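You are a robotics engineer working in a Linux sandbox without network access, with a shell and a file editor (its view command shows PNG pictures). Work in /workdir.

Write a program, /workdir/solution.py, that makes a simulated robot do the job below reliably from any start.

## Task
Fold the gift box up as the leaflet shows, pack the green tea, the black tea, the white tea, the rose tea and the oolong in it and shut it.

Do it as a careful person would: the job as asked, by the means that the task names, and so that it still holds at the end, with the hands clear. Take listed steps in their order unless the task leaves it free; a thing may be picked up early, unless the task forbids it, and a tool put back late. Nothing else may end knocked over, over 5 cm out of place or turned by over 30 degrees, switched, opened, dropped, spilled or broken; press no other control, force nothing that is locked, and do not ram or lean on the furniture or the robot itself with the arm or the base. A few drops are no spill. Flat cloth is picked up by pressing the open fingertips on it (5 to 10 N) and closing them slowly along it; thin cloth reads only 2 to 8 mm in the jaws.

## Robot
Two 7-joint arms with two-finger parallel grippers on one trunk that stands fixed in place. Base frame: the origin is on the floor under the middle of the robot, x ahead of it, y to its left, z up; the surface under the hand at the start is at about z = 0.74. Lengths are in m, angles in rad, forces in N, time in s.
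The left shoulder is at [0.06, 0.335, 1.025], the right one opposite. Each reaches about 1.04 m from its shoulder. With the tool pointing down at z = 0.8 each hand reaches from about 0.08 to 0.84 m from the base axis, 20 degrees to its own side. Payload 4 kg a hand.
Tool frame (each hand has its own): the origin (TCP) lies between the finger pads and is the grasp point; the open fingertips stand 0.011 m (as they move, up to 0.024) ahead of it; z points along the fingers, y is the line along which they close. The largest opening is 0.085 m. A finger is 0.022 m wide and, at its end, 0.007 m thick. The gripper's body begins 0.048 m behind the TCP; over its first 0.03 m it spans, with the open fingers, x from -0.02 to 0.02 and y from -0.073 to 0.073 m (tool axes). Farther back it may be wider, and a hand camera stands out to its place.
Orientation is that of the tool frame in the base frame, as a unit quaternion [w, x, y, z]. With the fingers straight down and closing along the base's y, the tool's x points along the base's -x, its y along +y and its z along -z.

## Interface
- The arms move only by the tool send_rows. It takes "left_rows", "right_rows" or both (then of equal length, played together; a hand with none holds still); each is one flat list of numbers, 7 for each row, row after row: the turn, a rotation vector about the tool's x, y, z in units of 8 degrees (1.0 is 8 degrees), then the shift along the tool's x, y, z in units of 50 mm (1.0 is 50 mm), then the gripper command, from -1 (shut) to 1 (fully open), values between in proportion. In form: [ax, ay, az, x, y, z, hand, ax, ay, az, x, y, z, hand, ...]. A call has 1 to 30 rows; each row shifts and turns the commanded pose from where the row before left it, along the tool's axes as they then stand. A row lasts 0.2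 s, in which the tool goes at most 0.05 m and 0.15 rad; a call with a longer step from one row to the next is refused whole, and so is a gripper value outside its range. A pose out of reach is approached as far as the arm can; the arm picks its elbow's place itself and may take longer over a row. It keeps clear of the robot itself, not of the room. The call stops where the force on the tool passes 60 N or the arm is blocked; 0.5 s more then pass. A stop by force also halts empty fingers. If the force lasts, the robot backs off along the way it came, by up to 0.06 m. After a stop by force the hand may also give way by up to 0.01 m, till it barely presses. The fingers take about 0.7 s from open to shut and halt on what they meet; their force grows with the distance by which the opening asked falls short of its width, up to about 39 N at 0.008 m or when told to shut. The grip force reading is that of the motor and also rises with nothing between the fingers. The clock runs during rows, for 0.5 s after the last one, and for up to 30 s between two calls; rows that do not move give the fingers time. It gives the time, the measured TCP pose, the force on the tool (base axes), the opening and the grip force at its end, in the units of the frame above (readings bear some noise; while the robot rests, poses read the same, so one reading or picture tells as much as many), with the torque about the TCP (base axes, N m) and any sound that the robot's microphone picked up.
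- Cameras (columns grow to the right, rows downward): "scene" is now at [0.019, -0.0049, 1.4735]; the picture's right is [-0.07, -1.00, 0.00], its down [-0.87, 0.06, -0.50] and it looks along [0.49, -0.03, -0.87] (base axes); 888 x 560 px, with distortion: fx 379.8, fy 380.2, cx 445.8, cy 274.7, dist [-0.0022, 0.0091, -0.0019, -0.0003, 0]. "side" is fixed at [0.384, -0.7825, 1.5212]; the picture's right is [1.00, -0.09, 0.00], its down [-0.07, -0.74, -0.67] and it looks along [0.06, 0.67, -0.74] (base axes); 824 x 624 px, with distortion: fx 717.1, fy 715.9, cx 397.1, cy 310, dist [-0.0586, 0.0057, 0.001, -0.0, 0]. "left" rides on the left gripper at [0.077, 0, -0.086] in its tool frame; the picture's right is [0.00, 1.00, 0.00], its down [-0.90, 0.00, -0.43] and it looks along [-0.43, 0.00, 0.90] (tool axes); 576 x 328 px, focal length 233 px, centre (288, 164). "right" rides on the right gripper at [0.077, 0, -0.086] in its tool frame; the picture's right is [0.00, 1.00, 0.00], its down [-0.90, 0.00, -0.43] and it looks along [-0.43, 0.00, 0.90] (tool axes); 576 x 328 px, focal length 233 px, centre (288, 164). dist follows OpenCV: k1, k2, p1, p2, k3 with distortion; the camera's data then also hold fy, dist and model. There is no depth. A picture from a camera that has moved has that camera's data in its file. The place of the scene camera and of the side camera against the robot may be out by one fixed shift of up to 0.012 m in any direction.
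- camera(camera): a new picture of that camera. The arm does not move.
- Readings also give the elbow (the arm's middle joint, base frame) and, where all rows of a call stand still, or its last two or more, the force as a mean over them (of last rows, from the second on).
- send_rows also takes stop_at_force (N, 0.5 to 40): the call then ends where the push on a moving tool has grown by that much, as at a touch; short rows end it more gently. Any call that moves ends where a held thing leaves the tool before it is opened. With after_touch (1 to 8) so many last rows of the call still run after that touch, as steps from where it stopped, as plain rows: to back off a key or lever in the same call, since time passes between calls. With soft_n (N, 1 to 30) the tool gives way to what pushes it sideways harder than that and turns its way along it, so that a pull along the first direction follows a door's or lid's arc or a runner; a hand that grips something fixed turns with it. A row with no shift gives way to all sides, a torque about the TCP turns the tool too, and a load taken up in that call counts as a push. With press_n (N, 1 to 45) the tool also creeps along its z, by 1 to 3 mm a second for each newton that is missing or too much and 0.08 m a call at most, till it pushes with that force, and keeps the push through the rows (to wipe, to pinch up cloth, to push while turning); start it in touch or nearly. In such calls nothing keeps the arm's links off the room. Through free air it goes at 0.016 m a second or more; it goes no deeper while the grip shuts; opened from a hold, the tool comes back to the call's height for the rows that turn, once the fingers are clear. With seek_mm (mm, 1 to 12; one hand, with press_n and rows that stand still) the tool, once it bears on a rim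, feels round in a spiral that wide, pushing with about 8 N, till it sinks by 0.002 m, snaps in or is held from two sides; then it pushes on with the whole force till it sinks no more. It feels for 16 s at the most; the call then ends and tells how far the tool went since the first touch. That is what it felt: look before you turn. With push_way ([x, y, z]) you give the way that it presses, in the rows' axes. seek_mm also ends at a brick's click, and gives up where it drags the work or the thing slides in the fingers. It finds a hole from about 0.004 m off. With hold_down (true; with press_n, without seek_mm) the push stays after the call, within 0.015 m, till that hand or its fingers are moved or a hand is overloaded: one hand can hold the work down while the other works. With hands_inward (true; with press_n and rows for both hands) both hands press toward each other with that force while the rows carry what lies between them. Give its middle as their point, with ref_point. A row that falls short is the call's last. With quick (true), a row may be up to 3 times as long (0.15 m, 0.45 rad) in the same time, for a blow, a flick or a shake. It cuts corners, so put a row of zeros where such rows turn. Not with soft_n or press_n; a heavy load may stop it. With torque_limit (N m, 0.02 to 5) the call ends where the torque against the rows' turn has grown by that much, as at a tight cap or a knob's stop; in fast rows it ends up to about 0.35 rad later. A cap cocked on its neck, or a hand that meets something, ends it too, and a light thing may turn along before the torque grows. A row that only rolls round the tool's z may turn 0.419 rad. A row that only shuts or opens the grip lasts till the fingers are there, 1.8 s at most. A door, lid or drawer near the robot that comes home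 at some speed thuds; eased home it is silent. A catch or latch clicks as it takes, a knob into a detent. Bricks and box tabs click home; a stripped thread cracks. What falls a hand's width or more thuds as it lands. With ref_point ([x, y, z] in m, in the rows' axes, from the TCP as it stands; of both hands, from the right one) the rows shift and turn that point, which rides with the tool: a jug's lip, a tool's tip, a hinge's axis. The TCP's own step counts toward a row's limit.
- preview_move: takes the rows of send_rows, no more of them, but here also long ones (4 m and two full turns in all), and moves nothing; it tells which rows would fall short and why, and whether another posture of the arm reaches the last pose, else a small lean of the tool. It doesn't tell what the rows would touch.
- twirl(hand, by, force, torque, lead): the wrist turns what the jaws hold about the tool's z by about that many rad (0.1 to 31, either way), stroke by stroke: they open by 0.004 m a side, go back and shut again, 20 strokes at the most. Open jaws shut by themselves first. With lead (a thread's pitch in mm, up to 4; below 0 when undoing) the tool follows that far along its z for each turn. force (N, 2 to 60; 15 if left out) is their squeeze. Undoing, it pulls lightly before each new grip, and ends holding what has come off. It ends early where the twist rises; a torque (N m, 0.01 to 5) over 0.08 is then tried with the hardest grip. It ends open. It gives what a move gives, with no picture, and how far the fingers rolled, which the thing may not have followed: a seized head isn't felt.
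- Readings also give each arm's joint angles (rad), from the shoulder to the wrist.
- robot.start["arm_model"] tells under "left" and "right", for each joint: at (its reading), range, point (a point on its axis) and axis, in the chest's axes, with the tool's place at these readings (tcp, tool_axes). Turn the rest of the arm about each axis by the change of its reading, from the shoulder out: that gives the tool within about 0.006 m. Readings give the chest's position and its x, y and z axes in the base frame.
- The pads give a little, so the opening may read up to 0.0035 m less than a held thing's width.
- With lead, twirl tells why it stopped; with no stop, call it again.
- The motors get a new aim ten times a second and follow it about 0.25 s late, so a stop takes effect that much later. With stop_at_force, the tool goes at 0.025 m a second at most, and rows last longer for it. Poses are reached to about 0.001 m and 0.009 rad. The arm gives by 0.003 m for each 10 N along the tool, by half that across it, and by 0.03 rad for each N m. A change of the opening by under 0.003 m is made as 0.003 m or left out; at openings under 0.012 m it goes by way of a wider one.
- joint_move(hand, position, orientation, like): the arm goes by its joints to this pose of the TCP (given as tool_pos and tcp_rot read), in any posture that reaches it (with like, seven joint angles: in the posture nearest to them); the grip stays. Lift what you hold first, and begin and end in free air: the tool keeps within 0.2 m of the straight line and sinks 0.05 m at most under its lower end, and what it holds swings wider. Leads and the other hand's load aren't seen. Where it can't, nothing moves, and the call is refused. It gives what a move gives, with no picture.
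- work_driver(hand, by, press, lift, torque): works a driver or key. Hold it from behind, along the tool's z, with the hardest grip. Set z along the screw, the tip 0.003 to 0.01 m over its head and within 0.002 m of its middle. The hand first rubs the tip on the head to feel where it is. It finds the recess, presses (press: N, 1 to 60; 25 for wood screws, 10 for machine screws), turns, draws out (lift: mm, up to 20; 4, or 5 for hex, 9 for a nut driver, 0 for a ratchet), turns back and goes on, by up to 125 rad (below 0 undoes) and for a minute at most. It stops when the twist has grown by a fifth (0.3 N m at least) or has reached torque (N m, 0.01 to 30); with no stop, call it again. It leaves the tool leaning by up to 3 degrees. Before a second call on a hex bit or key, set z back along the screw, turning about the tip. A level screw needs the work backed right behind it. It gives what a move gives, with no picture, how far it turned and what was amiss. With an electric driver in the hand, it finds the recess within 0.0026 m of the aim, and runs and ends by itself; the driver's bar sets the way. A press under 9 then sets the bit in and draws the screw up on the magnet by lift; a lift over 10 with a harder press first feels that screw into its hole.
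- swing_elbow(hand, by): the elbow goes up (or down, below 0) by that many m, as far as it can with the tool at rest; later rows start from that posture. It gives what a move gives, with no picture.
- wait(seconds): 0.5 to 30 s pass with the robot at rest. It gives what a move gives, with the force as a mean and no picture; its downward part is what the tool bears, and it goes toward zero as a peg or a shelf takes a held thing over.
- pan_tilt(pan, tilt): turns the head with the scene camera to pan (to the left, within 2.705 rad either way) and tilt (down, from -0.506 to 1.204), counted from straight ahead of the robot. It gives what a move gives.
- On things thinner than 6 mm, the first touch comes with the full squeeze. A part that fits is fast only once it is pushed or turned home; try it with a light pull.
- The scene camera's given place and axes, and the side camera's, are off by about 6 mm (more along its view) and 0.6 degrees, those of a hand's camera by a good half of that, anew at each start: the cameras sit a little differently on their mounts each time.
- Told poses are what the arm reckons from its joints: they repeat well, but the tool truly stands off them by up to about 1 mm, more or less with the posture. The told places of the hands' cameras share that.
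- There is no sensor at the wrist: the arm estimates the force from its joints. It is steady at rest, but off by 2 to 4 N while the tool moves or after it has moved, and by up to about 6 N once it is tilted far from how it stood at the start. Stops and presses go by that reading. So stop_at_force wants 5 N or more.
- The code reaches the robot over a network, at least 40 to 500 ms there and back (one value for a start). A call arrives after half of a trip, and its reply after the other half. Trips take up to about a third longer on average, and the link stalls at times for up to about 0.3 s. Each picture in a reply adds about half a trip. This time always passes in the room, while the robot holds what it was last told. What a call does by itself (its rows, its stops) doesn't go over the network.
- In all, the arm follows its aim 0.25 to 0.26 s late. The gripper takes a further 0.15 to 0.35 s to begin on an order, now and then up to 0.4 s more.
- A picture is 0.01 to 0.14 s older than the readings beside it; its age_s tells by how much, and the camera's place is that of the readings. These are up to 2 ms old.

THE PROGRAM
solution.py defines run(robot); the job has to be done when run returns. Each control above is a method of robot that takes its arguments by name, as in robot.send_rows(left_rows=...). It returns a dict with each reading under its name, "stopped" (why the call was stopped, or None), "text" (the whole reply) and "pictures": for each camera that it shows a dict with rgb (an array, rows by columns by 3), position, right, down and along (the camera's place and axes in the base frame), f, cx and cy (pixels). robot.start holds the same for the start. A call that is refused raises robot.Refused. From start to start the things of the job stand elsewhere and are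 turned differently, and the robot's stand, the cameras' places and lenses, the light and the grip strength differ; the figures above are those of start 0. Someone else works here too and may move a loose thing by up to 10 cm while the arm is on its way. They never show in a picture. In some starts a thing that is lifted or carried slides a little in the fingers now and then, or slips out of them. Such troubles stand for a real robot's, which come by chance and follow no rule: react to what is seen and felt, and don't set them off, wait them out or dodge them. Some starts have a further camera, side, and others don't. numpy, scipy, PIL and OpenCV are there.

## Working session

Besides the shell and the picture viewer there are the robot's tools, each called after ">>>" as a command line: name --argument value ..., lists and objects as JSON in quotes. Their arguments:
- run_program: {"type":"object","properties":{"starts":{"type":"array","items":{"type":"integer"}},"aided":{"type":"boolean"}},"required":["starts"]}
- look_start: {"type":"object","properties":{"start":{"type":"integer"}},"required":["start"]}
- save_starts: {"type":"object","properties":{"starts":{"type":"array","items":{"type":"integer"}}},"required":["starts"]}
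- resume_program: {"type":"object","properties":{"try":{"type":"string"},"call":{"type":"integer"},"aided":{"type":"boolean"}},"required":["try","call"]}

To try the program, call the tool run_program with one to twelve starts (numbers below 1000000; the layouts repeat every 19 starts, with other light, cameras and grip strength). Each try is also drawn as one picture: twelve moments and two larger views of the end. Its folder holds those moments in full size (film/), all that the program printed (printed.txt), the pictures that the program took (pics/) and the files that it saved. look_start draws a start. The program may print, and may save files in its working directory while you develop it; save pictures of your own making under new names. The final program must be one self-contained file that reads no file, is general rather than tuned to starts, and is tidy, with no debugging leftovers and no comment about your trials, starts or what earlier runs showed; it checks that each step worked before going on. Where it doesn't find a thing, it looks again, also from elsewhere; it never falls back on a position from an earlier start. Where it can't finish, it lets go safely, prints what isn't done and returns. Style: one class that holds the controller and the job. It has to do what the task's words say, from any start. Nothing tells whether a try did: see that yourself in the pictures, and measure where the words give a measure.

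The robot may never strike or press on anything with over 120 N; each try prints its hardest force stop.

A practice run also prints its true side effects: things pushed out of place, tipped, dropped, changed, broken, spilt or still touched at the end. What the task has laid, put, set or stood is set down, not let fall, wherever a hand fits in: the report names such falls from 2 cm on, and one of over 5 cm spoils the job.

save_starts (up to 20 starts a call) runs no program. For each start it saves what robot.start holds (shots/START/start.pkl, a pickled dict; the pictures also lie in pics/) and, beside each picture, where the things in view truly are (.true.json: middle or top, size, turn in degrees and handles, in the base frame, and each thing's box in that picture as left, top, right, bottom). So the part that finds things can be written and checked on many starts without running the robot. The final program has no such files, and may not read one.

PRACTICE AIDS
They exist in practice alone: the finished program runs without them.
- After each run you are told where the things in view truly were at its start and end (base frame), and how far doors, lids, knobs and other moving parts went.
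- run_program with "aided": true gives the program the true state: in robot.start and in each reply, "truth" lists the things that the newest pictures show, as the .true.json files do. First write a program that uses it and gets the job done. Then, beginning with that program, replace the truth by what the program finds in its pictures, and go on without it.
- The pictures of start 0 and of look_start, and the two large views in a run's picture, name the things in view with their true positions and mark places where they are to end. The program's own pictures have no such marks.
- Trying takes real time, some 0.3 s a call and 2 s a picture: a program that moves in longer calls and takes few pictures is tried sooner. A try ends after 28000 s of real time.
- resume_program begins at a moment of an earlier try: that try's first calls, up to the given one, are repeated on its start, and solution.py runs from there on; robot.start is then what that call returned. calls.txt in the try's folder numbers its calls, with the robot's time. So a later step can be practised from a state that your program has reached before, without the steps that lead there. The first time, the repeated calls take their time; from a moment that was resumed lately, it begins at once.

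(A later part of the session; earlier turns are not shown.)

```bash
cd /workdir; grep -v "JOINTS\|park\|view_from_above\|back_off" runs/083_start33/log.txt | cut -c1-220 | tail -22; cat runs/083_start33/printed.txt; cat v/look.py; cat v/aid.py; cat v/drop.py
```

```text
SEARCH oolong [ 35.4 -41.9] 0 face down 1.19
LOOK 340 1071s q0.81 [419.  -55.8  -0.3] A=87 B=90 C=90 D=42 E=5 F=60 ls=87 lfe=92 lbe=88 lw=92 rs=89 rfe=92 rbe=92 rw=87
341 1074s shut_lid |r [202,-204,192] F[0,0,-2] w66 g0 j[-0.8,0.6,1.4,1.1]   
342 1079s shut_lid |l [-102,8,80] F[1,0,-1] w0 g35 j[0.3,-0.3,-0.4,2.2] |r [201,-15,192] F[0,-1,0] w66 g0 j[-0.7,0.6,1.5,0.8]   
345 1080s shut_lid |l [-92,8,20] F[1,-2,-2] w0 g35 j[0.2,-0.2,-0.6,2.1] |r [201,-15,122] F[0,-1,0] w66 g0 j[-0.7,0.6,1.3,0.8]   
346 1082s shut_lid |r [66,-15,175] F[1,0,-1] w66 g0 j[-0.8,0.5,1.2,0.6]   
347 1084s shut_lid |r [-27,-15,151] F[2,-1,-1] w66 g1 j[-0.8,0.5,1.0,0.4]   
348 1085s shut_lid |r [-60,-15,111] F[1,-1,0] w58 g0 j[-0.8,0.5,0.9,0.3]   
349 1087s shut_lid |l [-109,141,52] F[1,-2,-1] w0 g35 j[-0.3,0.0,0.3,2.5]   
350 1089s shut_lid |r [-68,-15,95] F[1,-1,-1] w58 g0 j[-0.8,0.6,0.8,0.3] |l [105,150,71] F[1,0,-1] w0 g35 j[-0.3,0.1,0.8,2.7]   
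351 1091s shut_lid |l [95,-9,29] F[1,-2,0] w0 g35 j[-0.7,0.1,0.4,2.7]   
352 1093s shut_lid |r [-62,-15,83] F[0,-1,0] w42 g0 j[-0.7,0.6,0.7,0.2]   
353 1095s shut_lid |r [-52,-14,75] F[-5,-2,0] w30 g2 j[-0.3,1.4,0.6,-0.8] |l [94,-9,29] F[6,-1,0] w0 g34 j[-0.7,0.1,0.4,2.7]   
354 1097s shut_lid |r [-55,-14,57] F[-5,-3,0] w30 g2 j[-0.3,1.7,0.7,-1.3]   
355 1098s shut_lid |r [-58,-15,55] F[-4,-3,0] w31 g3 j[-0.3,1.4,0.5,-0.7] |l [94,-9,29] F[4,-1,0] w0 g35 j[-0.7,0.1,0.4,2.7]   
356 1099s shut_lid |r [-58,-15,53] F[-3,-1,1] w30 g1 j[-0.5,1.1,0.6,-0.3] |l [94,-9,29] F[4,-1,0] w0 g34 j[-0.7,0.1,0.4,2.7]   
357 1101s shut_lid |r [-59,-15,51] F[1,-1,0] w30 g0 j[-0.7,0.9,0.6,-0.0] |l [95,-9,28] F[1,-1,-1] w0 g35 j[-0.7,0.1,0.4,2.7]   
358 1102s shut_lid |r [-60,-15,48] F[-1,0,1] w30 g0 j[-0.8,0.7,0.8,0.2] |l [95,-9,28] F[1,-1,-2] w0 g35 j[-0.7,0.1,0.4,2.7]   
359 1103s shut_lid |r [-60,-14,47] F[0,-1,0] w30 g0 j[-0.8,0.7,0.8,0.3] |l [95,-9,28] F[1,-1,-2] w0 g35 j[-0.7,0.1,0.4,2.7]   
360 1107s shut_lid |r [-60,-15,110] F[-1,-1,-1] w30 g0 j[-0.9,0.6,0.9,0.3]   
361 1109s shut_lid |l [110,62,112] F[2,-1,-1] w0 g36 j[-0.9,0.1,0.6,2.7]   
LOOK 365 1113s q0.78 [417.7 -56.4  -0.4] A=87 B=90 C=90 D=87 E=92 F=126 ls=87 lfe=92 lbe=88 lw=92 rs=89 rfe=92 rbe=92 rw=87
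pack the green tea: DROPPED at 100
pack the black tea: DROPPED at 85
pack the white tea: DROPPED at 82
pack the rose tea: DROPPED at -104
pack the rose tea: the jaws have missed the rose tea
pack the rose tea: the jaws have missed the rose tea
pack the rose tea: the rose tea is no longer there
pack the rose tea: the rose tea is no longer there
pack the oolong: DROPPED at -80
The box is folded, packed and shut.
LOOK 365 1113s q0.78 [417.7 -56.4  -0.4] A=87 B=90 C=90 D=87 E=92 F=126 ls=87 lfe=92 lbe=88 lw=92 rs=89 rfe=92 rbe=92 rw=87
    # ------------------------------------------------------------------ looking

    def spread(self, place, panels=(), mounts=0):
        """How far each unknown may be off: the box's place, the panels just folded, the mounts."""
        angles = [10 if name in panels else 1.5 if abs(angle) > 5 else 0.3 for name, angle in self.angle.items()]
        return np.concatenate([(place, place, place / 3), angles, mounts * MOUNT_PLAY])

    def view_from_above(self, hand, x, y, camera):
        """Picture of the table round a point, taken by a hand from as near over it as it gets."""
        place, rot = np.array([x, y, TABLE + 215]) + 30 * yawed(camera)[:, 0], hand_down(camera)
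        while np.linalg.norm(place - WRIST * rot[:, 2] - SHOULDER[hand]) > REACH[1]:
            place[:2] += (SHOULDER[hand] - place)[:2] / 100
        self.approach({hand: (place, rot, OPEN, 1), OTHER[hand]: self.parked(OTHER[hand])})
        return self.take(hand)

    def fit_mounts(self, views):
        state = self.scan_pose([view for view in views if view.index], self.state(), 30)
        state, share = self.refine(views, state, self.spread(20, mounts=1), (16, 10, 6, 3, 2, 2))
        if share > 0.6:
            self.adopt(state)
        return share > 0.6

    def calibrate(self):
        """Look at the flat blank from several sides, to tell its place from how the cameras sit."""
        for _ in range(3):
            middle = placed(self.pose, (BLANK_MIDDLE, 0, 0))[:2]
            views = [self.view_from_above(hand, *middle, 180 + SIGN[hand] * aside)
                     for hand in HANDS for aside in (10, 110)]
            self.park()
            if self.fit_mounts(views + [self.take(camera) for camera in CAMERAS]):
                return
            self.search_blank()
        raise RuntimeError("the blank does not look as it should")

    def search_blank(self):
        for pan in (0, 0.5, -0.5):
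            self.robot.pan_tilt(pan=pan, tilt=HEAD_TILT)
            state = self.find_blank(self.take("scene"))
            if pan:
                self.robot.pan_tilt(pan=0, tilt=HEAD_TILT)
            if state is not None:
                return self.adopt(state)
        raise RuntimeError("the blank is not in view")

    def survey(self):
        self.park()
        self.search_blank()
        self.calibrate()
        view = self.take("scene")
        self.table_edge = self.find_table_edge(view)
        self.teas = self.teas_on_table(view)

    def teas_on_table(self, view):
        return self.find_teas(view, (self.table_edge - 30, -540), (530, 1080), 3, 15)

    def scan_pose(self, views, state, reach, count=21):
        for index, span in enumerate((reach, reach, reach / 3)):
            state = self.scan(views, state, UNKNOWNS[index], state[index] + np.linspace(-span, span, count))
        return state

    def fit_box(self, views, expected):
        """Fit the box to pictures, given the angles that the panels just folded should have; it is
        sought in ever wider bounds till the pictures bear it out."""
        before, after = self.state(), self.state()
        after[[UNKNOWNS.index(name) for name in expected]] = list(expected.values())
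        fits = []
        for reach in (0, 30, 150):
            for state in (after, before) if expected else (before,):
                for scale in (1, 1 / 3):
                    if reach:
                        state = self.scan_pose(views, state, reach * scale)
                    for name in expected:
                        state = self.scan(views, state, name, np.arange(-48, 135, 6))
                state, share = self.refine(views, state, self.spread(5, expected))
                fits.append((self.overlap(views, state), share, state))
            _, share, state = max(fits, key=lambda fit: fit[0])
            if share > 0.75:
                break
        self.adopt(state)
        return share

    def look(self, expected):
        """Park the hands and see how the box and the teas stand; hidden teas keep their places."""
        self.park()
        views = [self.take(camera) for camera in CAMERAS]
        self.fit_box(views, expected)
        self.teas.update({name: tea for name, tea in self.teas_on_table(views[0]).items()
                          if name not in self.dropped or tea.score > SURE})

    def begin(self, goals):
        """Bring the hands to where their work begins, and see that the box is still in its place."""
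        self.approach(goals)
        if self.doubted is not None and np.linalg.norm(self.pose - self.doubted) < 4:
            self.doubted = None     # a second look has borne this place out
            return
        views, state = [self.take(hand) for hand in goals], self.state()
        if (self.refine(views, state, self.spread(2))[1] < 0.25
                or self.overlap(views, self.scan_pose(views, state, 72, 19)) > 1.01 * self.overlap(views, state)):
            self.doubted = self.pose
            raise LookupError("the box seems to have moved")

    def sight_tea(self, hand, name, frame):
        """The frame of a grip, put right by what the hand sees just over the tea."""
        view, lie = self.take(hand), self.teas[name].lie
        if lie == "face up":
            teas = self.find_teas(view, np.subtract(frame[:2], 75), (150, 150), 2, 10).values()
        else:
            teas = [self.find_tumbled(view, name, lie, frame[:2], 14)]
        for tea in teas:
            if dist(tea[:2], frame[:2]) < 15 and tea.score > FAINT:
                x, y, yaw = self.fit_tea(view, tea)
                return x, y, frame[2] + wrapped(yaw - frame[2], 90)
        self.empty.append(self.teas.pop(name)[:2])
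        raise LookupError(f"the {name} is no longer there")

    def search_tea(self, name):
        """Look for a hidden or dropped tea with both hands in turn: over the box, then beside it."""
        found = []
        for spots in ((self.pose[:2],) * 2, ((400, 250), (400, -300)), ((600, 200), (600, -250))):
            for hand, (x, y) in zip(HANDS, spots):
                view = self.view_from_above(hand, x, y, 180 + 90 * SIGN[hand])
                found += [self.teas_on_table(self.take("scene")).get(name),
                          self.find_teas(view, (x - 200, y - 200), (400, 400), 2, 15).get(name)]
                if name in self.dropped:
                    found += [self.find_tumbled(view, name, lie, self.dropped[name], 130)
                              for lie in ("face down", "on edge")]
            found = [tea for tea in found if tea and tea.score > FAINT]
            if any(tea.score > SURE for tea in found):
                break
        if not found:
            raise RuntimeError(f"the {name} is nowhere to be seen")
        self.teas[name] = max(found, key=lambda tea: tea.score)
        self.park()



# ---------------------------------------------------------------- development only
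import pickle, sys
np.set_printoptions(precision=1, suppress=True, linewidth=220)
SHORT = {"front wall": "A", "wall top": "B", "inner wall": "C", "back wall": "D", "lid": "E", "flap": "F"}
def short(n): return SHORT.get(n) or "".join(w[0] for w in n.split())
def things(t): return t["things"] if isinstance(t, dict) else (t or [])
def hinge_name(n): return n[9:].replace("lid wing", "wing").replace("lid flap", "flap")
def tpose(t, k=0): return np.array([1000 * t["centre"][0], 1000 * t["centre"][1], wrapped(t["yaw"] + k)])
class Counted:
    def __init__(s, r): s._r = r; s.n = 0; s.start = r.start; s.Refused = r.Refused
    def __getattr__(s, k):
        def f(**kw):
            s.n += 1; return getattr(s._r, k)(**kw)
        return f
class Dev(GiftBoxJob):
    def __init__(s, robot):
        s.log = open("log.txt", "w"); s.data = []; s.prev = {}; s.T = {}; s.last_line = ""
        super().__init__(Counted(robot))
    def say(s, *a): print(*a, file=s.log, flush=True)
    def changes(s, truth):
        o = []
        for t in things(truth):
            if "now" in t:
                n = short(hinge_name(t["name"]))
                if abs(t["now"] - s.prev.get(n, 0)) > 1.5: o.append(f"{n}={t['now']:.0f}"); s.prev[n] = t["now"]
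            elif t["name"] == "gift box" and s.pose is not None:
                d = seen_from(s.pose, 1000 * np.array(t["centre"])); a = wrapped(t["yaw"] + 90 - s.pose[2])
                if abs(d[:2]).max() > 2.5 or abs(a) > 1.5 or d[2] > 2.5: o.append(f"box({d[0]:.0f},{d[1]:.0f},{d[2]:.0f},{a:.0f})")
            elif t["name"] in TEAS:
                p = 1000 * np.array(t["centre"])
                if np.linalg.norm(p - s.prev.setdefault(t["name"], p)) > 3 and s.pose is not None:
                    o.append(f"{t['name'][:5]}{np.round(seen_from(s.pose, p)).astype(int).tolist()}y{t['yaw']:.0f}".replace(" ", "")); s.prev[t["name"]] = p
        return " ".join(o)
    def move(s, ways, step=45):
        f = sys._getframe(1)
        while f.f_code.co_name in ("go", "move", "approach", "begin", "outer", "both"): f = f.f_back
        try: super().move(ways, step)
        finally:
            o = ""
            if s.pose is not None and f.f_code.co_name not in ("park", "view_from_above"):
                for h in ways:
                    p, R = s.measured(h); tip = seen_from(s.pose, p + R[:, 2] * finger_length(s.opening(h)))
                    o += f" |{h[0]} {np.round(tip).astype(int).tolist()} F{np.round(s.force(h)).astype(int).tolist()} w{s.opening(h):.0f} g{s.reply[h + '_grip_force']:.0f} j{np.round(s.reply[h + '_joint angles'], 1)[[2, 4, 5, 6]].tolist()}".replace(", ", ",")
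            s.say(s.robot.n, f"{s.reply['time_s']:.0f}s {f.f_code.co_name}{o}", s.changes(s.reply.get("truth")), s.reply.get("heard") or "", (s.reply["stopped"] or "")[:90],
                  *[l[:200] for l in s.reply["text"].split("\n") if "out of reach" in l])
    def take(s, cam):
        r = s.robot.camera(camera=cam); truth = things(r.get("truth")); s.T.update({t["name"]: t for t in truth})
        f = sys._getframe(1)
        while f.f_code.co_name.startswith("<"): f = f.f_back
        s.data.append(dict(n=s.robot.n, tag=f.f_code.co_name, cam=cam, pic={k: v for k, v in r["pictures"][cam].items() if k != "rgb"}, truth=truth,
                           state=None if s.pose is None else s.state(), read={k: v for k, v in s.reply.items() if k.startswith(("left", "right"))}))
        pickle.dump(s.data, open("data.pkl", "wb"))
        return s.view_of(cam, r["pictures"][cam])
    def fit_mounts(s, views):
        ok = super().fit_mounts(views)
        s.say("CAL", ok, s.pose, "err", s.pose - tpose(s.T["gift box"], 90) if "gift box" in s.T else "", s.mounts.ravel()); return ok
    def fit_box(s, views, expected):
        s.q = super().fit_box(views, expected); return s.q
    def look(s, expected):
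        s.T = {}; super().look(expected)
        A = {hinge_name(n): t["now"] for n, t in s.T.items() if "now" in t}
        line = f"LOOK {s.robot.n} {s.reply['time_s']:.0f}s q{s.q:.2f} {s.pose} " + (f"err{s.pose - tpose(s.T['gift box'], 90)} " if "gift box" in s.T else "")
        line += " ".join(f"{short(n)}={a:.0f}" + (f"/{A[n]:.0f}" if n in A and abs(A[n] - a) > 2.5 else "") for n, a in s.angle.items() if abs(a) > 2.5 or abs(A.get(n, 0)) > 2.5)
        line += "".join(f" !{n}" if n not in s.teas else f" !{n}{s.teas[n][:3] - tpose(s.T[n])}" for n in TEAS if n in s.T and (n not in s.teas or dist(s.teas[n][:2], tpose(s.T[n])[:2]) > 8))
        s.say(line); s.last_line = line
        s.say("JOINTS", *(np.round(s.reply[h + "_joint angles"], 1).tolist() for h in HANDS)) if "left_joint angles" in s.reply else None
        s.data[-1]["after"] = dict(state=s.state(), teas={k: np.array(t[:3], float) for k, t in s.teas.items()}, edge=s.table_edge, clicks=s.locked); pickle.dump(s.data, open("data.pkl", "wb"))
    def begin(s, goals):
        try: super().begin(goals)
        except LookupError: s.say("MOVED?"); raise
    def sight_tea(s, hand, name, frame):
        f = super().sight_tea(hand, name, frame)
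        if name in s.T: s.say("SIGHT", name, np.round(np.subtract(f, tpose(s.T[name])), 1))
        return f
    def search_tea(s, name):
        super().search_tea(name); t = s.teas[name]; s.say("SEARCH", name, s.in_box_frame(t), t.yaw, t.lie, round(float(t.score), 2))
    def restore(s, blob):
        s.adopt(np.array(blob["state"])); s.teas = {k: Tea(*v, "face up", 1) for k, v in blob["teas"].items()}; s.table_edge = blob["edge"]; s.locked = bool(blob["clicks"])
        s.lay_out = lambda: None; s.place[0] = np.clip(s.table_edge + 162, 412, 460)
RESUME = None
def run(robot):
    j = Dev(robot)
    if RESUME: j.restore(RESUME)
    j.run(); print(j.last_line)
    if j.is_shut() and j.T:
        j.approach({"right": j.at((-110, 0, 110), hand_down(180, 20, 180), 85)}); j.take("right")
        print({short(hinge_name(n)): round(t["now"]) for n, t in j.T.items() if "now" in t})

DROP = {"green tea": 100, "black tea": 85, "white tea": 82, "rose tea": -104, "oolong": -80}
class Drop(Dev):
    def go(s, hand, *way, step=45):
        f = sys._getframe(1)
        if f.f_code.co_name == "move_tea" and s.carrying and step == 30 and f.f_locals["name"] in DROP and f.f_back.f_code.co_name == "pack_tea":
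            L = f.f_locals; v = DROP.pop(L["name"]); u = s.in_box_frame(L["goal"])[0]
            spot = (*placed(s.pose, (u, v, 0))[:2], L["goal"][2])
            s.move({hand: [*way[:-1], L["jaws"](spot, 51, 40)]}, 30)
            s.carrying = False
            s.move({hand: [L["jaws"](spot, 51, 50, 5)]})
            raise RuntimeError("DROPPED at %d" % v)
        s.move({hand: way}, step)
def run(robot):
    j = Drop(robot); j.restore(RESUME); j.fold_tray = j.fold_lid = lambda: None; j.place[0] = PACK_X
    j.run(); print(j.last_line)
```

View /workdir/runs/083_start33/film.png

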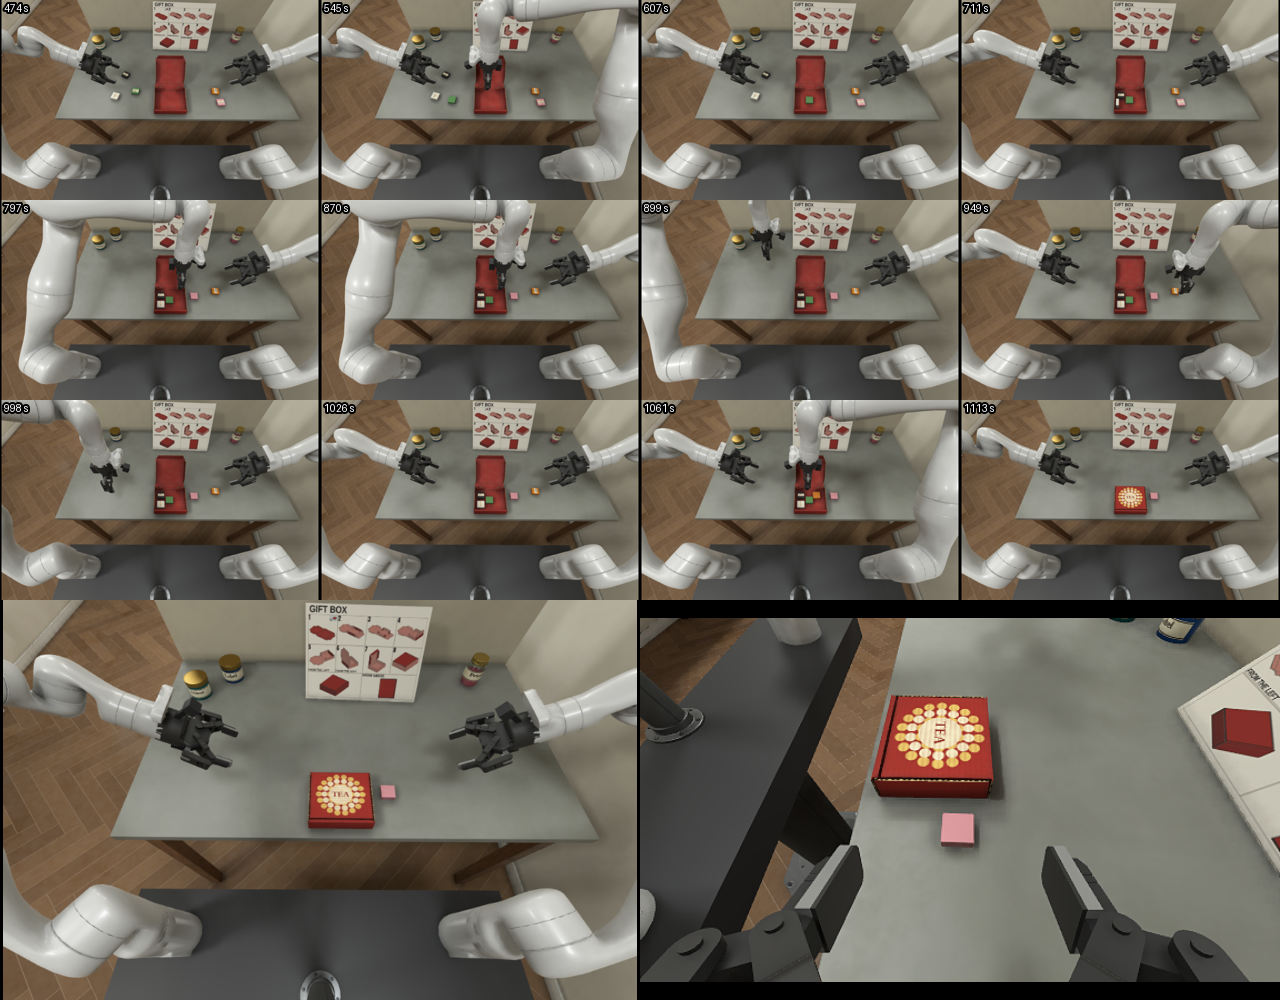

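```bash
cd /workdir; cat v/head.py; cat v/see.py
```

```text
"""Fold the gift box up from its flat blank, pack the five teas in it and shut it.

Lengths are in mm and angles in degrees.  The box frame has its origin on the table under the
middle of the box's floor, with u toward the lid, v to the left and z up.  A pose of the box or
of a tea is (x, y, yaw) in the base frame.
"""
import re
from collections import namedtuple
from contextlib import suppress
from functools import partial
from math import dist
from types import SimpleNamespace

import cv2
import numpy as np
from scipy.spatial.transform import Rotation, Slerp

HANDS = ("left", "right")
SIGN = {"left": 1, "right": -1}
OTHER = {"left": "right", "right": "left"}
SHOULDER = {hand: np.array([60.0, 335 * SIGN[hand], 1025]) for hand in HANDS}
WRIST = 305             # from the TCP back to the wrist
REACH = (260, 712)      # how near to its shoulder, and how far from it, a wrist can go
POSTURE = {"left": (-1.0, 0.9, -1.1, 1.9, -0.3, 0.9, 1.9),     # rad; joints of a parked arm, elbow out
           "right": (-1.3, 1.3, -1.5, 1.7, 0.3, 1.2, 1.4)}
OPEN = 85               # widest opening of the jaws
TIP_RADIUS = 6          # the shut fingertips are round across the jaws
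TABLE = 740.0
HALF = 1.4              # half the card's thickness; the creases lie at this height

HEAD_TILT = 1.05        # rad; shows the whole table
BOX_Y = -55.0           # the box is worked on to the right of the camera's pole
FLAP_X = 378.0          # from here the right hand reaches the far edge of the lid's flap
PACK_X = 420.0          # here both hands have room to pack the box and to shut it

# Colour of each tea's carton against its label: log brightness, log red/green, log blue/green.
TEAS = {"green tea": (-0.33, -0.3, -0.3), "black tea": (-1.1, 0.0, 0.02), "white tea": (0.05, -0.02, 0.0),
        "rose tea": (-0.17, 0.22, 0.08), "oolong": (-0.4, 0.4, -0.7)}
TINT_WEIGHT = np.float32((0.6, 1.5, 1))
TEA_WIDTH, TEA_HEIGHT = 44, 17
TEA_RIM = np.array([(u, v, TEA_HEIGHT) for u in range(-22, 23, 11) for v in range(-22, 23, 11)
                    if 22 in (abs(u), abs(v))], float)
# How a tea may lie: the height of its top, and half the sides of the rectangles that show on it.
LIES = {"face up": (TEA_HEIGHT, [(22, 22), (9, 19)]), "face down": (TEA_HEIGHT, [(22, 22)]),
        "on edge": (TEA_WIDTH, [(8.5, 22)])}
Tea = namedtuple("Tea", "x y yaw lie score")
FAINT, SURE = 0.25, 0.75    # scores of a tea's match: the least that counts, and one that ends a search
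SLOTS = ((35, 53), (35, -53), (-29, 53), (-29, -53), (3, 0))    # (u, v) of the teas in the box


def across(half):
    """Outline that is symmetric about the u axis, from its left half."""
    return half + [(u, -v) for u, v in half[::-1]]


# Panels of the blank: the panel each hangs on, and its convex outline (u, v) when flat.
# The edge from the last corner back to the first lies on its crease.
PANELS = {
    "floor": (None, across([(-81.5, 91.5), (81.5, 91.5)])),
    "front wall": ("floor", across([(-81.5, 92), (-124.5, 92)])),
    "wall top": ("front wall", across([(-124.5, 88.7), (-131.2, 88.7)])),
    "inner wall": ("wall top", across([(-131.2, 88.7), (-172.1, 85.9)])),
    "back wall": ("floor", across([(81.5, 91), (124.5, 91)])),
    "lid": ("back wall", across([(124.5, 86.6), (278, 86.6)])),
    "flap": ("lid", across([(278, 82.5), (313.3, 70.3)])),
}
for _hand in HANDS:
    for _name, _parent, _outline in (
            ("side", "floor", [(-78.3, 91.5), (-78.3, 134.5), (78.3, 134.5), (78.3, 91.5)]),
            ("front ear", _hand + " side",
             [(-78.3, 94), (-133.7, 94), (-133.7, 122.6), (-113.6, 132.6), (-78.3, 132.6)]),
            ("back ear", _hand + " side",
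             [(78.3, 94), (129.2, 94), (129.2, 122.6), (109.2, 132.6), (78.3, 132.6)]),
            ("wing", "lid", [(131, 86.6), (134.4, 96.6), (141.2, 104.7), (153.1, 113.3),
                             (170, 122), (258.3, 122), (272.2, 86.6)])):
        PANELS[f"{_hand} {_name}"] = (_parent, [(u, v * SIGN[_hand]) for u, v in _outline])
LID = list(PANELS).index("lid")
LID_PRINT = np.array([(201 + 70 * np.cos(a), 70 * np.sin(a), 0) for a in np.arange(16) * np.pi / 8])
BLANK_MIDDLE = 64       # u of the flat blank's centre of area
WING_GRIP = (215, 122)  # (u, v) on the blank's edge; the wings stay flat the longest
EDGE_GRIPS = ((64, 134.5), (0, 134.5), (-60, 134.5), (-152, 87.3), WING_GRIP)

# What the pictures are fitted with: the box's pose, the angle at each panel's crease, and the turn
# and shift by which each camera sits off its told place.
CAMERAS = ("scene", "left", "right")
UNKNOWNS = ["x", "y", "yaw", *PANELS, *(f"{camera} {k}" for camera in CAMERAS for k in range(6))]
POSE, ANGLES, MOUNTS = slice(0, 3), slice(3, 3 + len(PANELS)), slice(3 + len(PANELS), None)
MOUNT_PLAY = np.array([0.6] * 3 + [8, 8, 12] + ([0.35] * 3 + [3.5] * 3) * 2)
CUT = 255               # label of what is not red in a drawing of the box: cut edges and print


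def cos_sin(angle):
    return np.cos(np.radians(angle)), np.sin(np.radians(angle))


def turn(axis, angle):
    """Rotation matrix about a unit axis."""
    return Rotation.from_rotvec(np.radians(angle) * np.asarray(axis, float)).as_matrix()


def yawed(angle):
    c, s = cos_sin(angle)
    return np.array([[c, -s, 0], [s, c, 0], [0, 0, 1]])


def wrapped(angle, period=360):
    return (angle + period / 2) % period - period / 2


def hand_down(camera=180, tilt=0, toward=0):
    """Orientation of a hand that points down, with its camera at one azimuth and its top tilted
    toward another."""
    return turn(yawed(toward)[:, 1], tilt) @ yawed(camera) @ np.diag([1, -1, -1])


def finger_length(opening):
    """How far the fingertips stand ahead of the TCP."""
    return np.sqrt(57.5 ** 2 - (opening / 2 - 5.7) ** 2) - 32.8


def on_panel(angle, radius, off=HALF):
    """(out, up) from a crease on the table to a point of a panel raised by that angle; off is
    counted from the middle of the card toward its outer face."""
    c, s = cos_sin(angle)
    return radius * c + off * s, HALF + radius * s - off * c


def placed(pose, points):
    """Base-frame place of points given in the frame of a pose."""
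    return np.asarray(points, float) @ yawed(pose[2]).T + [pose[0], pose[1], TABLE]


def seen_from(pose, points):
    """Base-frame points in the frame of a pose."""
    return (np.asarray(points, float) - [pose[0], pose[1], TABLE]) @ yawed(pose[2])


class GiftBoxJob:
    """Controller for both arms and the cameras, and the job itself."""

    def __init__(self, robot):
        self.robot = robot
        self.reply = robot.start
        self.aim = {hand: (*self.measured(hand), OPEN) for hand in HANDS}
        self.carrying = False
        self.pose = np.zeros(3)                     # of the box
        self.place = np.array([0, BOX_Y, 0])        # where the step in hand needs the box
        self.angle = dict.fromkeys(PANELS, 0.0)     # of each panel at its crease
        self.teas = {}                              # pose of each tea
        self.dropped = {}                           # where each tea that may have tumbled left the hand
        self.labels = [[] for _ in CAMERAS]         # colours of the teas' labels as each camera saw them
        self.empty = []                             # places where a close look showed no tea
        self.table_edge = None
        self.doubted = None                         # pose of the box that a close look called in doubt
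        self.clicks = 0
        self.locked = False                         # whether the front wall is known to be pressed home
        self.mounts = np.zeros((len(CAMERAS), 6))
        self.rim = self.trace_rim()

    # ------------------------------------------------------------------ model of the box

    @staticmethod
    def trace_rim():
        """The edges of all panels of the flat blank, and points along them."""
        outlines = [np.array(outline, np.float32) for _, outline in PANELS.values()]
        edges, points = [], []
        for panel, corners in enumerate(outlines):
            for a, b in zip(corners, np.roll(corners, -1, 0)):
                length = np.linalg.norm(b - a)
                normal = np.array([b[1] - a[1], a[0] - b[0]]) / length
                normal *= np.sign(normal @ (a - corners.mean(0)))
                beyond = ((a + b) / 2 + normal / 2).tolist()
                cut = all(cv2.pointPolygonTest(other, beyond, False) < 0 for other in outlines)
                edges.append((panel, [(*a, 0), (*b, 0), (*b, 2 * HALF), (*a, 2 * HALF)], (*normal, 0), cut))
                count = max(1, int(length / 5))
                for along in (np.arange(count) + 0.5) / count:
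                    u, v = a + along * (b - a)
                    if not (u < -170 and 28 < abs(v) < 72):     # the tabs are not modelled
                        points.append((panel, (u, v, HALF), (*normal, 0)))
        columns = [np.array(column) for column in (*zip(*edges), *zip(*points))]
        return SimpleNamespace(**dict(zip(
            ("edge_panel", "edge_quad", "edge_normal", "edge_cut", "panel", "point", "normal"), columns)))

    def state(self):
        return np.concatenate([self.pose, list(self.angle.values()), self.mounts.ravel()])

    def adopt(self, state):
        self.pose = np.array([*state[:2], wrapped(state[2])])
        self.angle.update(zip(PANELS, state[ANGLES]))
        self.mounts = state[MOUNTS].reshape(-1, 6).copy()

    @staticmethod
    def panel_frames(state):
        """Rotations and shifts that take the panels from the flat blank to the base frame."""
        frames = {"floor": (yawed(state[2]), placed(state[POSE], (0, 0, 0)))}
        for (name, (parent, outline)), angle in zip(PANELS.items(), state[ANGLES]):
            if parent:
                (u0, v0), (u1, v1), (u2, v2) = outline[0], outline[1], outline[-1]
                axis = np.array([u2 - u0, v2 - v0, 0]) / np.hypot(u2 - u0, v2 - v0)
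                bend = turn(axis * np.sign(axis[0] * (v1 - v0) - axis[1] * (u1 - u0)), angle)
                pivot = np.array([u0, v0, HALF])
                rot, shift = frames[parent]
                frames[name] = (rot @ bend, shift + rot @ (pivot - bend @ pivot))
        return tuple(np.array(part) for part in zip(*frames.values()))

    def rim_points(self, state):
        """Points along the panels' edges, with the outward normals of edge and inner face."""
        rots, shifts = (part[self.rim.panel] for part in self.panel_frames(state))
        return (np.einsum("nij,nj->ni", rots, self.rim.point) + shifts,
                np.einsum("nij,nj->ni", rots, self.rim.normal), rots[:, :, 2])

    # ------------------------------------------------------------------ seeing

    def take(self, camera):
        return self.view_of(camera, self.robot.camera(camera=camera)["pictures"][camera])

    @staticmethod
    def view_of(camera, picture):
        """A picture with what is worked out from it once: how red it is, and, at twice its size,
        how far each pixel speaks for or against a face of the card."""
        rgb = np.asarray(picture["rgb"], np.float32)
        excess = rgb[..., 0] - rgb[..., 1]
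        red = excess / (rgb[..., 0] + rgb[..., 1] + 6)
        card = np.clip((cv2.resize(red, None, fx=2, fy=2) - 0.31) / 0.1, -1, 1)
        return SimpleNamespace(
            index=CAMERAS.index(camera), picture=picture, rgb=rgb, excess=excess, red=red, card=card,
            origin=1000 * np.array(picture["position"]),
            axes=np.array([picture["right"], picture["down"], picture["along"]]))

    @staticmethod
    def project(view, points, state):
        mount = state[MOUNTS].reshape(-1, 6)[view.index]
        seen = ((points - view.origin) @ view.axes.T + mount[3:]) @ turn(mount[:3], 1).T
        depth = np.maximum(seen[..., 2], 20)
        x, y = seen[..., 0] / depth, seen[..., 1] / depth
        lens = view.picture
        if "dist" in lens:
            k1, k2, p1, p2, k3 = lens["dist"]
            r2 = x * x + y * y
            gain = 1 + r2 * (k1 + r2 * (k2 + r2 * k3))
            x, y = (x * gain + 2 * p1 * x * y + p2 * (r2 + 2 * x * x),
                    y * gain + 2 * p2 * x * y + p1 * (r2 + 2 * y * y))
        return np.stack([lens["f"] * x + lens["cx"], lens.get("fy", lens["f"]) * y + lens["cy"]], -1)

    @staticmethod
    def sample(image, pixels, outside=np.nan, how=cv2.INTER_LINEAR):
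        return cv2.remap(image, pixels.astype(np.float32), None, how, borderValue=(outside,) * 3)

    def draw(self, view, state, frames):
        """Labels of the box as a camera would see it, at twice the picture's size: each face has
        the number of its panel plus one."""
        def drawn(points):
            return np.round(16 * (2 * self.project(view, points, state) + 0.5)).astype(np.int32)

        rim, (rots, shifts) = self.rim, frames
        quads = np.einsum("nij,nkj->nki", rots[rim.edge_panel], rim.edge_quad) + shifts[rim.edge_panel, None]
        pixels = drawn(quads)
        sight = view.origin - quads[:, 0]
        facing = np.einsum("nij,nj,ni->n", rots[rim.edge_panel], rim.edge_normal, sight) > 0
        edges = [np.flatnonzero(rim.edge_panel == panel) for panel in range(len(PANELS))]
        centres = np.array([quads[own].mean((0, 1)) for own in edges])
        order = np.lexsort((-np.linalg.norm(centres - view.origin, axis=1), centres[:, 2] > TABLE + 5))
        labels = np.zeros(view.card.shape, np.uint8)
        for panel in order.tolist():
            own = edges[panel]
            for edge in own[facing[own]]:
                cv2.fillConvexPoly(labels, pixels[edge], CUT if rim.edge_cut[edge] else panel + 1, shift=4)
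            corner = 3 if rots[panel][:, 2] @ sight[own[0]] > 0 else 0
            cv2.fillConvexPoly(labels, pixels[own, corner], panel + 1, shift=4)
            if panel == LID and not corner:
                cv2.fillConvexPoly(labels, drawn(LID_PRINT @ rots[panel].T + shifts[panel]), CUT, shift=4)
        return labels

    def overlap(self, views, state):
        """How well the faces of the box cover what is red in the pictures, and nothing else."""
        frames, total = self.panel_frames(state), 0
        for view in views:
            faces = cv2.inRange(self.draw(view, state, frames), 1, CUT - 1)
            total += cv2.mean(view.card, faces)[0] * cv2.countNonZero(faces)
        return total

    def scan(self, views, state, name, values):
        """The state with one unknown set to the value that fits best."""
        trials = np.tile(state, (len(values) + 1, 1))
        trials[1:, UNKNOWNS.index(name)] = values
        return max(trials, key=lambda trial: self.overlap(views, trial))

    def find_edges(self, view, state, reach):
        """Where the red faces end in a picture, up to reach pixels from where they should."""
        points, normals, faces = self.rim_points(state)
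        side = np.sign(((view.origin - points) * faces).sum(1))[:, None]
        points = points + HALF * side * faces
        pixels = self.project(view, points, state)
        along = self.project(view, points + np.cross(faces, normals), state) - pixels
        out = along[:, ::-1] * (1, -1) / (np.linalg.norm(along, axis=1, keepdims=True) + 1e-9)
        out *= np.sign(((self.project(view, points + normals, state) - pixels) * out).sum(1))[:, None]

        def across_edge(steps):
            return pixels[:, None] + np.array(steps)[:, None] * out[:, None]

        labels = self.sample(self.draw(view, state, self.panel_frames(state)),
                             2 * across_edge([-1.5, 1.2, 2.5, 4]) + 0.5, 0, cv2.INTER_NEAREST)
        steps = np.arange(-reach - 2, reach + 2.1, 0.5)
        excess, red = (self.sample(image, across_edge(steps)) for image in (view.excess, view.red))
        due = ((labels[:, 0] == self.rim.panel + 1) & np.isin(labels[:, 1:], (0, CUT)).all(1)
               & np.isfinite(excess).all(1))
        drop = np.nan_to_num(excess[:, :-4] - excess[:, 4:])
        rows, steepest = np.arange(len(drop))[:, None], drop.argmax(1)[:, None]
        near = np.clip(steepest, 2, drop.shape[1] - 3) + np.arange(-2, 3)
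        weight = np.maximum(drop[rows, near] - drop[rows, steepest] / 2, 1e-9)
        offset = (weight * steps[2:-2][near]).sum(1) / weight.sum(1)
        inner, outer = red[rows[:, 0], near[:, 0]], red[rows[:, 0], near[:, 4] + 4]
        found = due & (near[:, 2] == steepest[:, 0]) & (inner > 0.27) & (inner - outer > 0.16)
        return SimpleNamespace(due=due.sum(), found=found, side=side[found], out=out[found],
                               pixels=(pixels + offset[:, None] * out)[found])

    def refine(self, views, state, spread, reaches=(6, 3, 2)):
        """Fit the outline of the box to the pictures; spread tells how far each unknown may be off.
        Gives the state and the share of the outline that the pictures bear out."""
        prior, free = state, np.flatnonzero(spread)
        for reach in reaches:
            seen = [self.find_edges(view, state, reach) for view in views]

            def misses(trial):
                points, _, faces = self.rim_points(trial)
                return np.concatenate([
                    ((self.project(view, (points[edges.found] + HALF * edges.side * faces[edges.found]), trial)
                      - edges.pixels) * edges.out).sum(1) for view, edges in zip(views, seen)])

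            miss = misses(state)
            slopes = np.stack([misses(state + 1e-3 * np.eye(len(state))[k]) - miss for k in free], 1) / 1e-3
            change = np.zeros(len(free))
            for _ in range(6):
                weight = 1 / (1 + ((miss + slopes @ change) / (reach / 4)) ** 2) ** 2
                change = -np.linalg.solve(
                    slopes.T @ (slopes * weight[:, None]) + np.diag(spread[free] ** -2.0),
                    slopes.T @ (weight * miss) + (state - prior)[free] / spread[free] ** 2)
            state = state.copy()
            state[free] += change
        return state, (np.abs(misses(state)) < 0.8).sum() / max(1, sum(edges.due for edges in seen))

    def top_view(self, view, corner, size, cell, height):
        """A picture redrawn as seen from above: rows go along x and columns along y from a corner."""
        x, y = (start + cell * np.arange(length // cell) for start, length in zip(corner, size))
        points = np.stack([*np.meshgrid(x, y, indexing="ij"), np.full((len(x), len(y)), TABLE + height)], -1)
        return self.sample(view.rgb, self.project(view, points, self.state()), 0)

    def find_blank(self, view):
        """State with the flat blank on the largest red patch of the table, or None."""
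        corner, cell = np.array([100, -600]), 4
        rgb = self.top_view(view, corner, (850, 1200), cell, 2 * HALF)
        red = (rgb[..., 0] - rgb[..., 1] > 0.3 * (rgb[..., 0] + rgb[..., 1] + 6)).astype(np.uint8)
        count, _, stats, centres = cv2.connectedComponentsWithStats(red)
        if count < 2 or stats[1:, 4].max() * cell ** 2 < 60000:
            return None
        centre = corner + cell * centres[1 + stats[1:, 4].argmax()][::-1]
        trials = np.tile(self.state(), (120, 1))
        trials[:, 2] = np.arange(-180, 180, 3)
        trials[:, :2] = centre - BLANK_MIDDLE * np.transpose(cos_sin(trials[:, 2]))
        return max(trials, key=lambda trial: self.overlap([view], trial))

    def find_table_edge(self, view):
        """x of the table's front edge, where its colour ends on both sides of the blank."""
        colour = np.log(self.top_view(view, (120, -480), (300, 960), 2, 0) + 4)
        step = np.linalg.norm(colour[4:] - colour[:-4], axis=2)
        rows = np.flatnonzero(np.median(step, axis=1) > 0.15)
        if not len(rows):
            raise RuntimeError("the table's edge is not in view")
        return 120 + 2 * rows[-1] + 2

    def colours_from_above(self, view, corner, size, cell, height):
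        """Log brightness, red/green and blue/green in a window of the table, and its pixels' places."""
        red, green, blue = np.log(self.top_view(view, corner, size, cell, height + 1) + 8).transpose(2, 0, 1)
        return np.dstack([green, red - green, blue - green]), corner + cell * np.dstack(np.indices(red.shape))

    @staticmethod
    def mean_colour(colour, cell, yaw, *patches):
        """Mean colour of some rectangles (u, v, du, dv) that lie round each pixel, turned by yaw."""
        grid = cell * np.arange(-(32 // cell), 32 // cell + 1)
        (x, y), (c, s) = np.meshgrid(grid, grid, indexing="ij"), cos_sin(yaw)
        kernel = sum(np.clip((du - abs(c * x + s * y - u)) / cell + 0.5, 0, 1)
                     * np.clip((dv - abs(c * y - s * x - v)) / cell + 0.5, 0, 1) for u, v, du, dv in patches)
        return cv2.filter2D(colour, -1, (kernel / kernel.sum()).astype(np.float32))

    @staticmethod
    def tea_score(rims, bands, tint):
        """How much like a tea a place looks, given the steps of colour at its four sides and its
        tint at some spots."""
        edges = np.linalg.norm(rims, axis=3)
        edges /= edges + 0.15
        miss = np.linalg.norm((bands - np.float32(tint)) * TINT_WEIGHT, axis=3).max(0)
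        return edges.min(0) + edges.mean(0) - 2 * np.maximum(miss, 0.12)

    def rule_out(self, scores, places):
        """Spoil the scores of places off the table, on the lid, or twice found empty."""
        refuted = sum(np.linalg.norm(places - place, axis=2) < 20 for place in self.empty)
        depth = places[..., 0] - self.table_edge
        u, v = np.moveaxis((places - self.pose[:2]) @ yawed(self.pose[2])[:2, :2], 2, 0)
        scores[..., (depth < 0) | (depth > 470) | ((abs(u - 200) < 115) & (abs(v) < 105)) | (refuted > 1)] = -9
        return scores

    def find_teas(self, view, corner, size, cell, turn_step):
        """The teas in a window of the table: each is a bright label between two bands of its
        colour, with an edge on all four sides."""
        colour, places = self.colours_from_above(view, corner, size, cell, TEA_HEIGHT)
        table = np.median(colour[colour[..., 1] < 0.5], axis=0)
        scores, labels, found = [], [], {}
        for yaw in range(0, 180, turn_step):
            mean = partial(self.mean_colour, colour, cell, yaw)
            label = mean((0, 0, 8, 16))
            bands = [mean((u, -12, 3.5, 6), (u, 12, 3.5, 6)) - label for u in (-17, 17)]
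            rims = [mean((20 * k, 0, 2, 19)) - mean((24 * k, 0, 2, 19)) for k in (-1, 1)]
            rims += [mean((-16, 20 * k, 5, 2), (16, 20 * k, 5, 2))
                     - mean((-16, 24 * k, 5, 2), (16, 24 * k, 5, 2)) for k in (-1, 1)]
            dull = (2 * np.clip(table[0] - 0.1 - label[..., 0], 0, 1)
                    + np.linalg.norm(label[..., 1:] - table[1:], axis=2))
            scores.append([self.tea_score(rims, bands, tint) - dull for tint in TEAS.values()])
            labels.append(label)
        scores = self.rule_out(np.array(scores), places)
        for _ in TEAS:
            turns, kind, row, column = np.unravel_index(scores.argmax(), scores.shape)
            name = list(TEAS)[kind]
            if scores.max() > 0.72 - 0.7 * np.linalg.norm(TEAS[name] * TINT_WEIGHT):
                if scores.max() > SURE:
                    self.labels[view.index].append(labels[turns][row, column])
                found[name] = Tea(*places[row, column], turns * turn_step, "face up", scores.max())
                scores[:, :, np.linalg.norm(places - places[row, column], axis=2) < 36] = -9
            scores[:, kind] = -9
        return found

    def find_tumbled(self, view, name, lie, centre, radius):
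        """The best match near a point for a tea whose label does not show: a plain rectangle of
        its colour.  It scores a little less than a tea with a label."""
        height, [(du, dv)] = LIES[lie]
        colour, places = self.colours_from_above(
            view, np.subtract(centre, radius + 32), (2 * radius + 64,) * 2, 2, height)
        colour -= np.median(self.labels[view.index] or sum(self.labels, []), axis=0)
        scores = []
        for yaw in range(0, 180, 10):
            mean = partial(self.mean_colour, colour, 2, yaw)
            bands = [mean((u * du, v * dv, du / 4, dv / 4)) for u in (-0.6, 0, 0.6) for v in (-0.6, 0, 0.6)]
            rims = [mean((k * (du - 2), 0, 2, dv - 3)) - mean((k * (du + 2), 0, 2, dv - 3)) for k in (-1, 1)]
            rims += [mean((0, k * (dv - 2), du - 3, 2)) - mean((0, k * (dv + 2), du - 3, 2)) for k in (-1, 1)]
            scores.append(self.tea_score(rims, bands, TEAS[name]) - 0.2)
        scores = self.rule_out(np.array(scores), places)
        scores[:, np.linalg.norm(places - centre, axis=2) > radius] = -9
        for other in self.teas.keys() - {name}:
            scores[:, np.linalg.norm(places - self.teas[other][:2], axis=2) < 25] = -9
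        turns, row, column = np.unravel_index(scores.argmax(), scores.shape)
        return Tea(*places[row, column], 10 * turns, lie, scores.max())

    def fit_tea(self, view, tea):
        """The pose of a tea made exact by the edges of its top and of its label."""
        height, rectangles = LIES[tea.lie]
        along, steps = np.linspace(-0.8, 0.8, 7), np.arange(-6, 6.1, 0.75)
        probes = np.array([[[(k * (du + side), a * dv, height) for a in along] for side in (-1, 1)]
                           for du, dv in rectangles for k in (-1, 1)]
                          + [[[(a * du, k * (dv + side), height) for a in along] for side in (-1, 1)]
                             for du, dv in rectangles for k in (-1, 1)])
        trials = [np.add(tea[:3], (x, y, yaw)) for x in steps for y in steps for yaw in range(-8, 9, 2)]
        points = np.array([placed(trial, probes.reshape(-1, 3)) for trial in trials])
        colour = np.log(self.sample(view.rgb, self.project(view, points, self.state()), 0) + 8)
        inner, outer = colour.reshape(len(trials), *probes.shape).mean(3).transpose(2, 0, 1, 3)
        return trials[np.sqrt(np.linalg.norm(inner - outer, axis=2)).sum(1).argmax()]
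```

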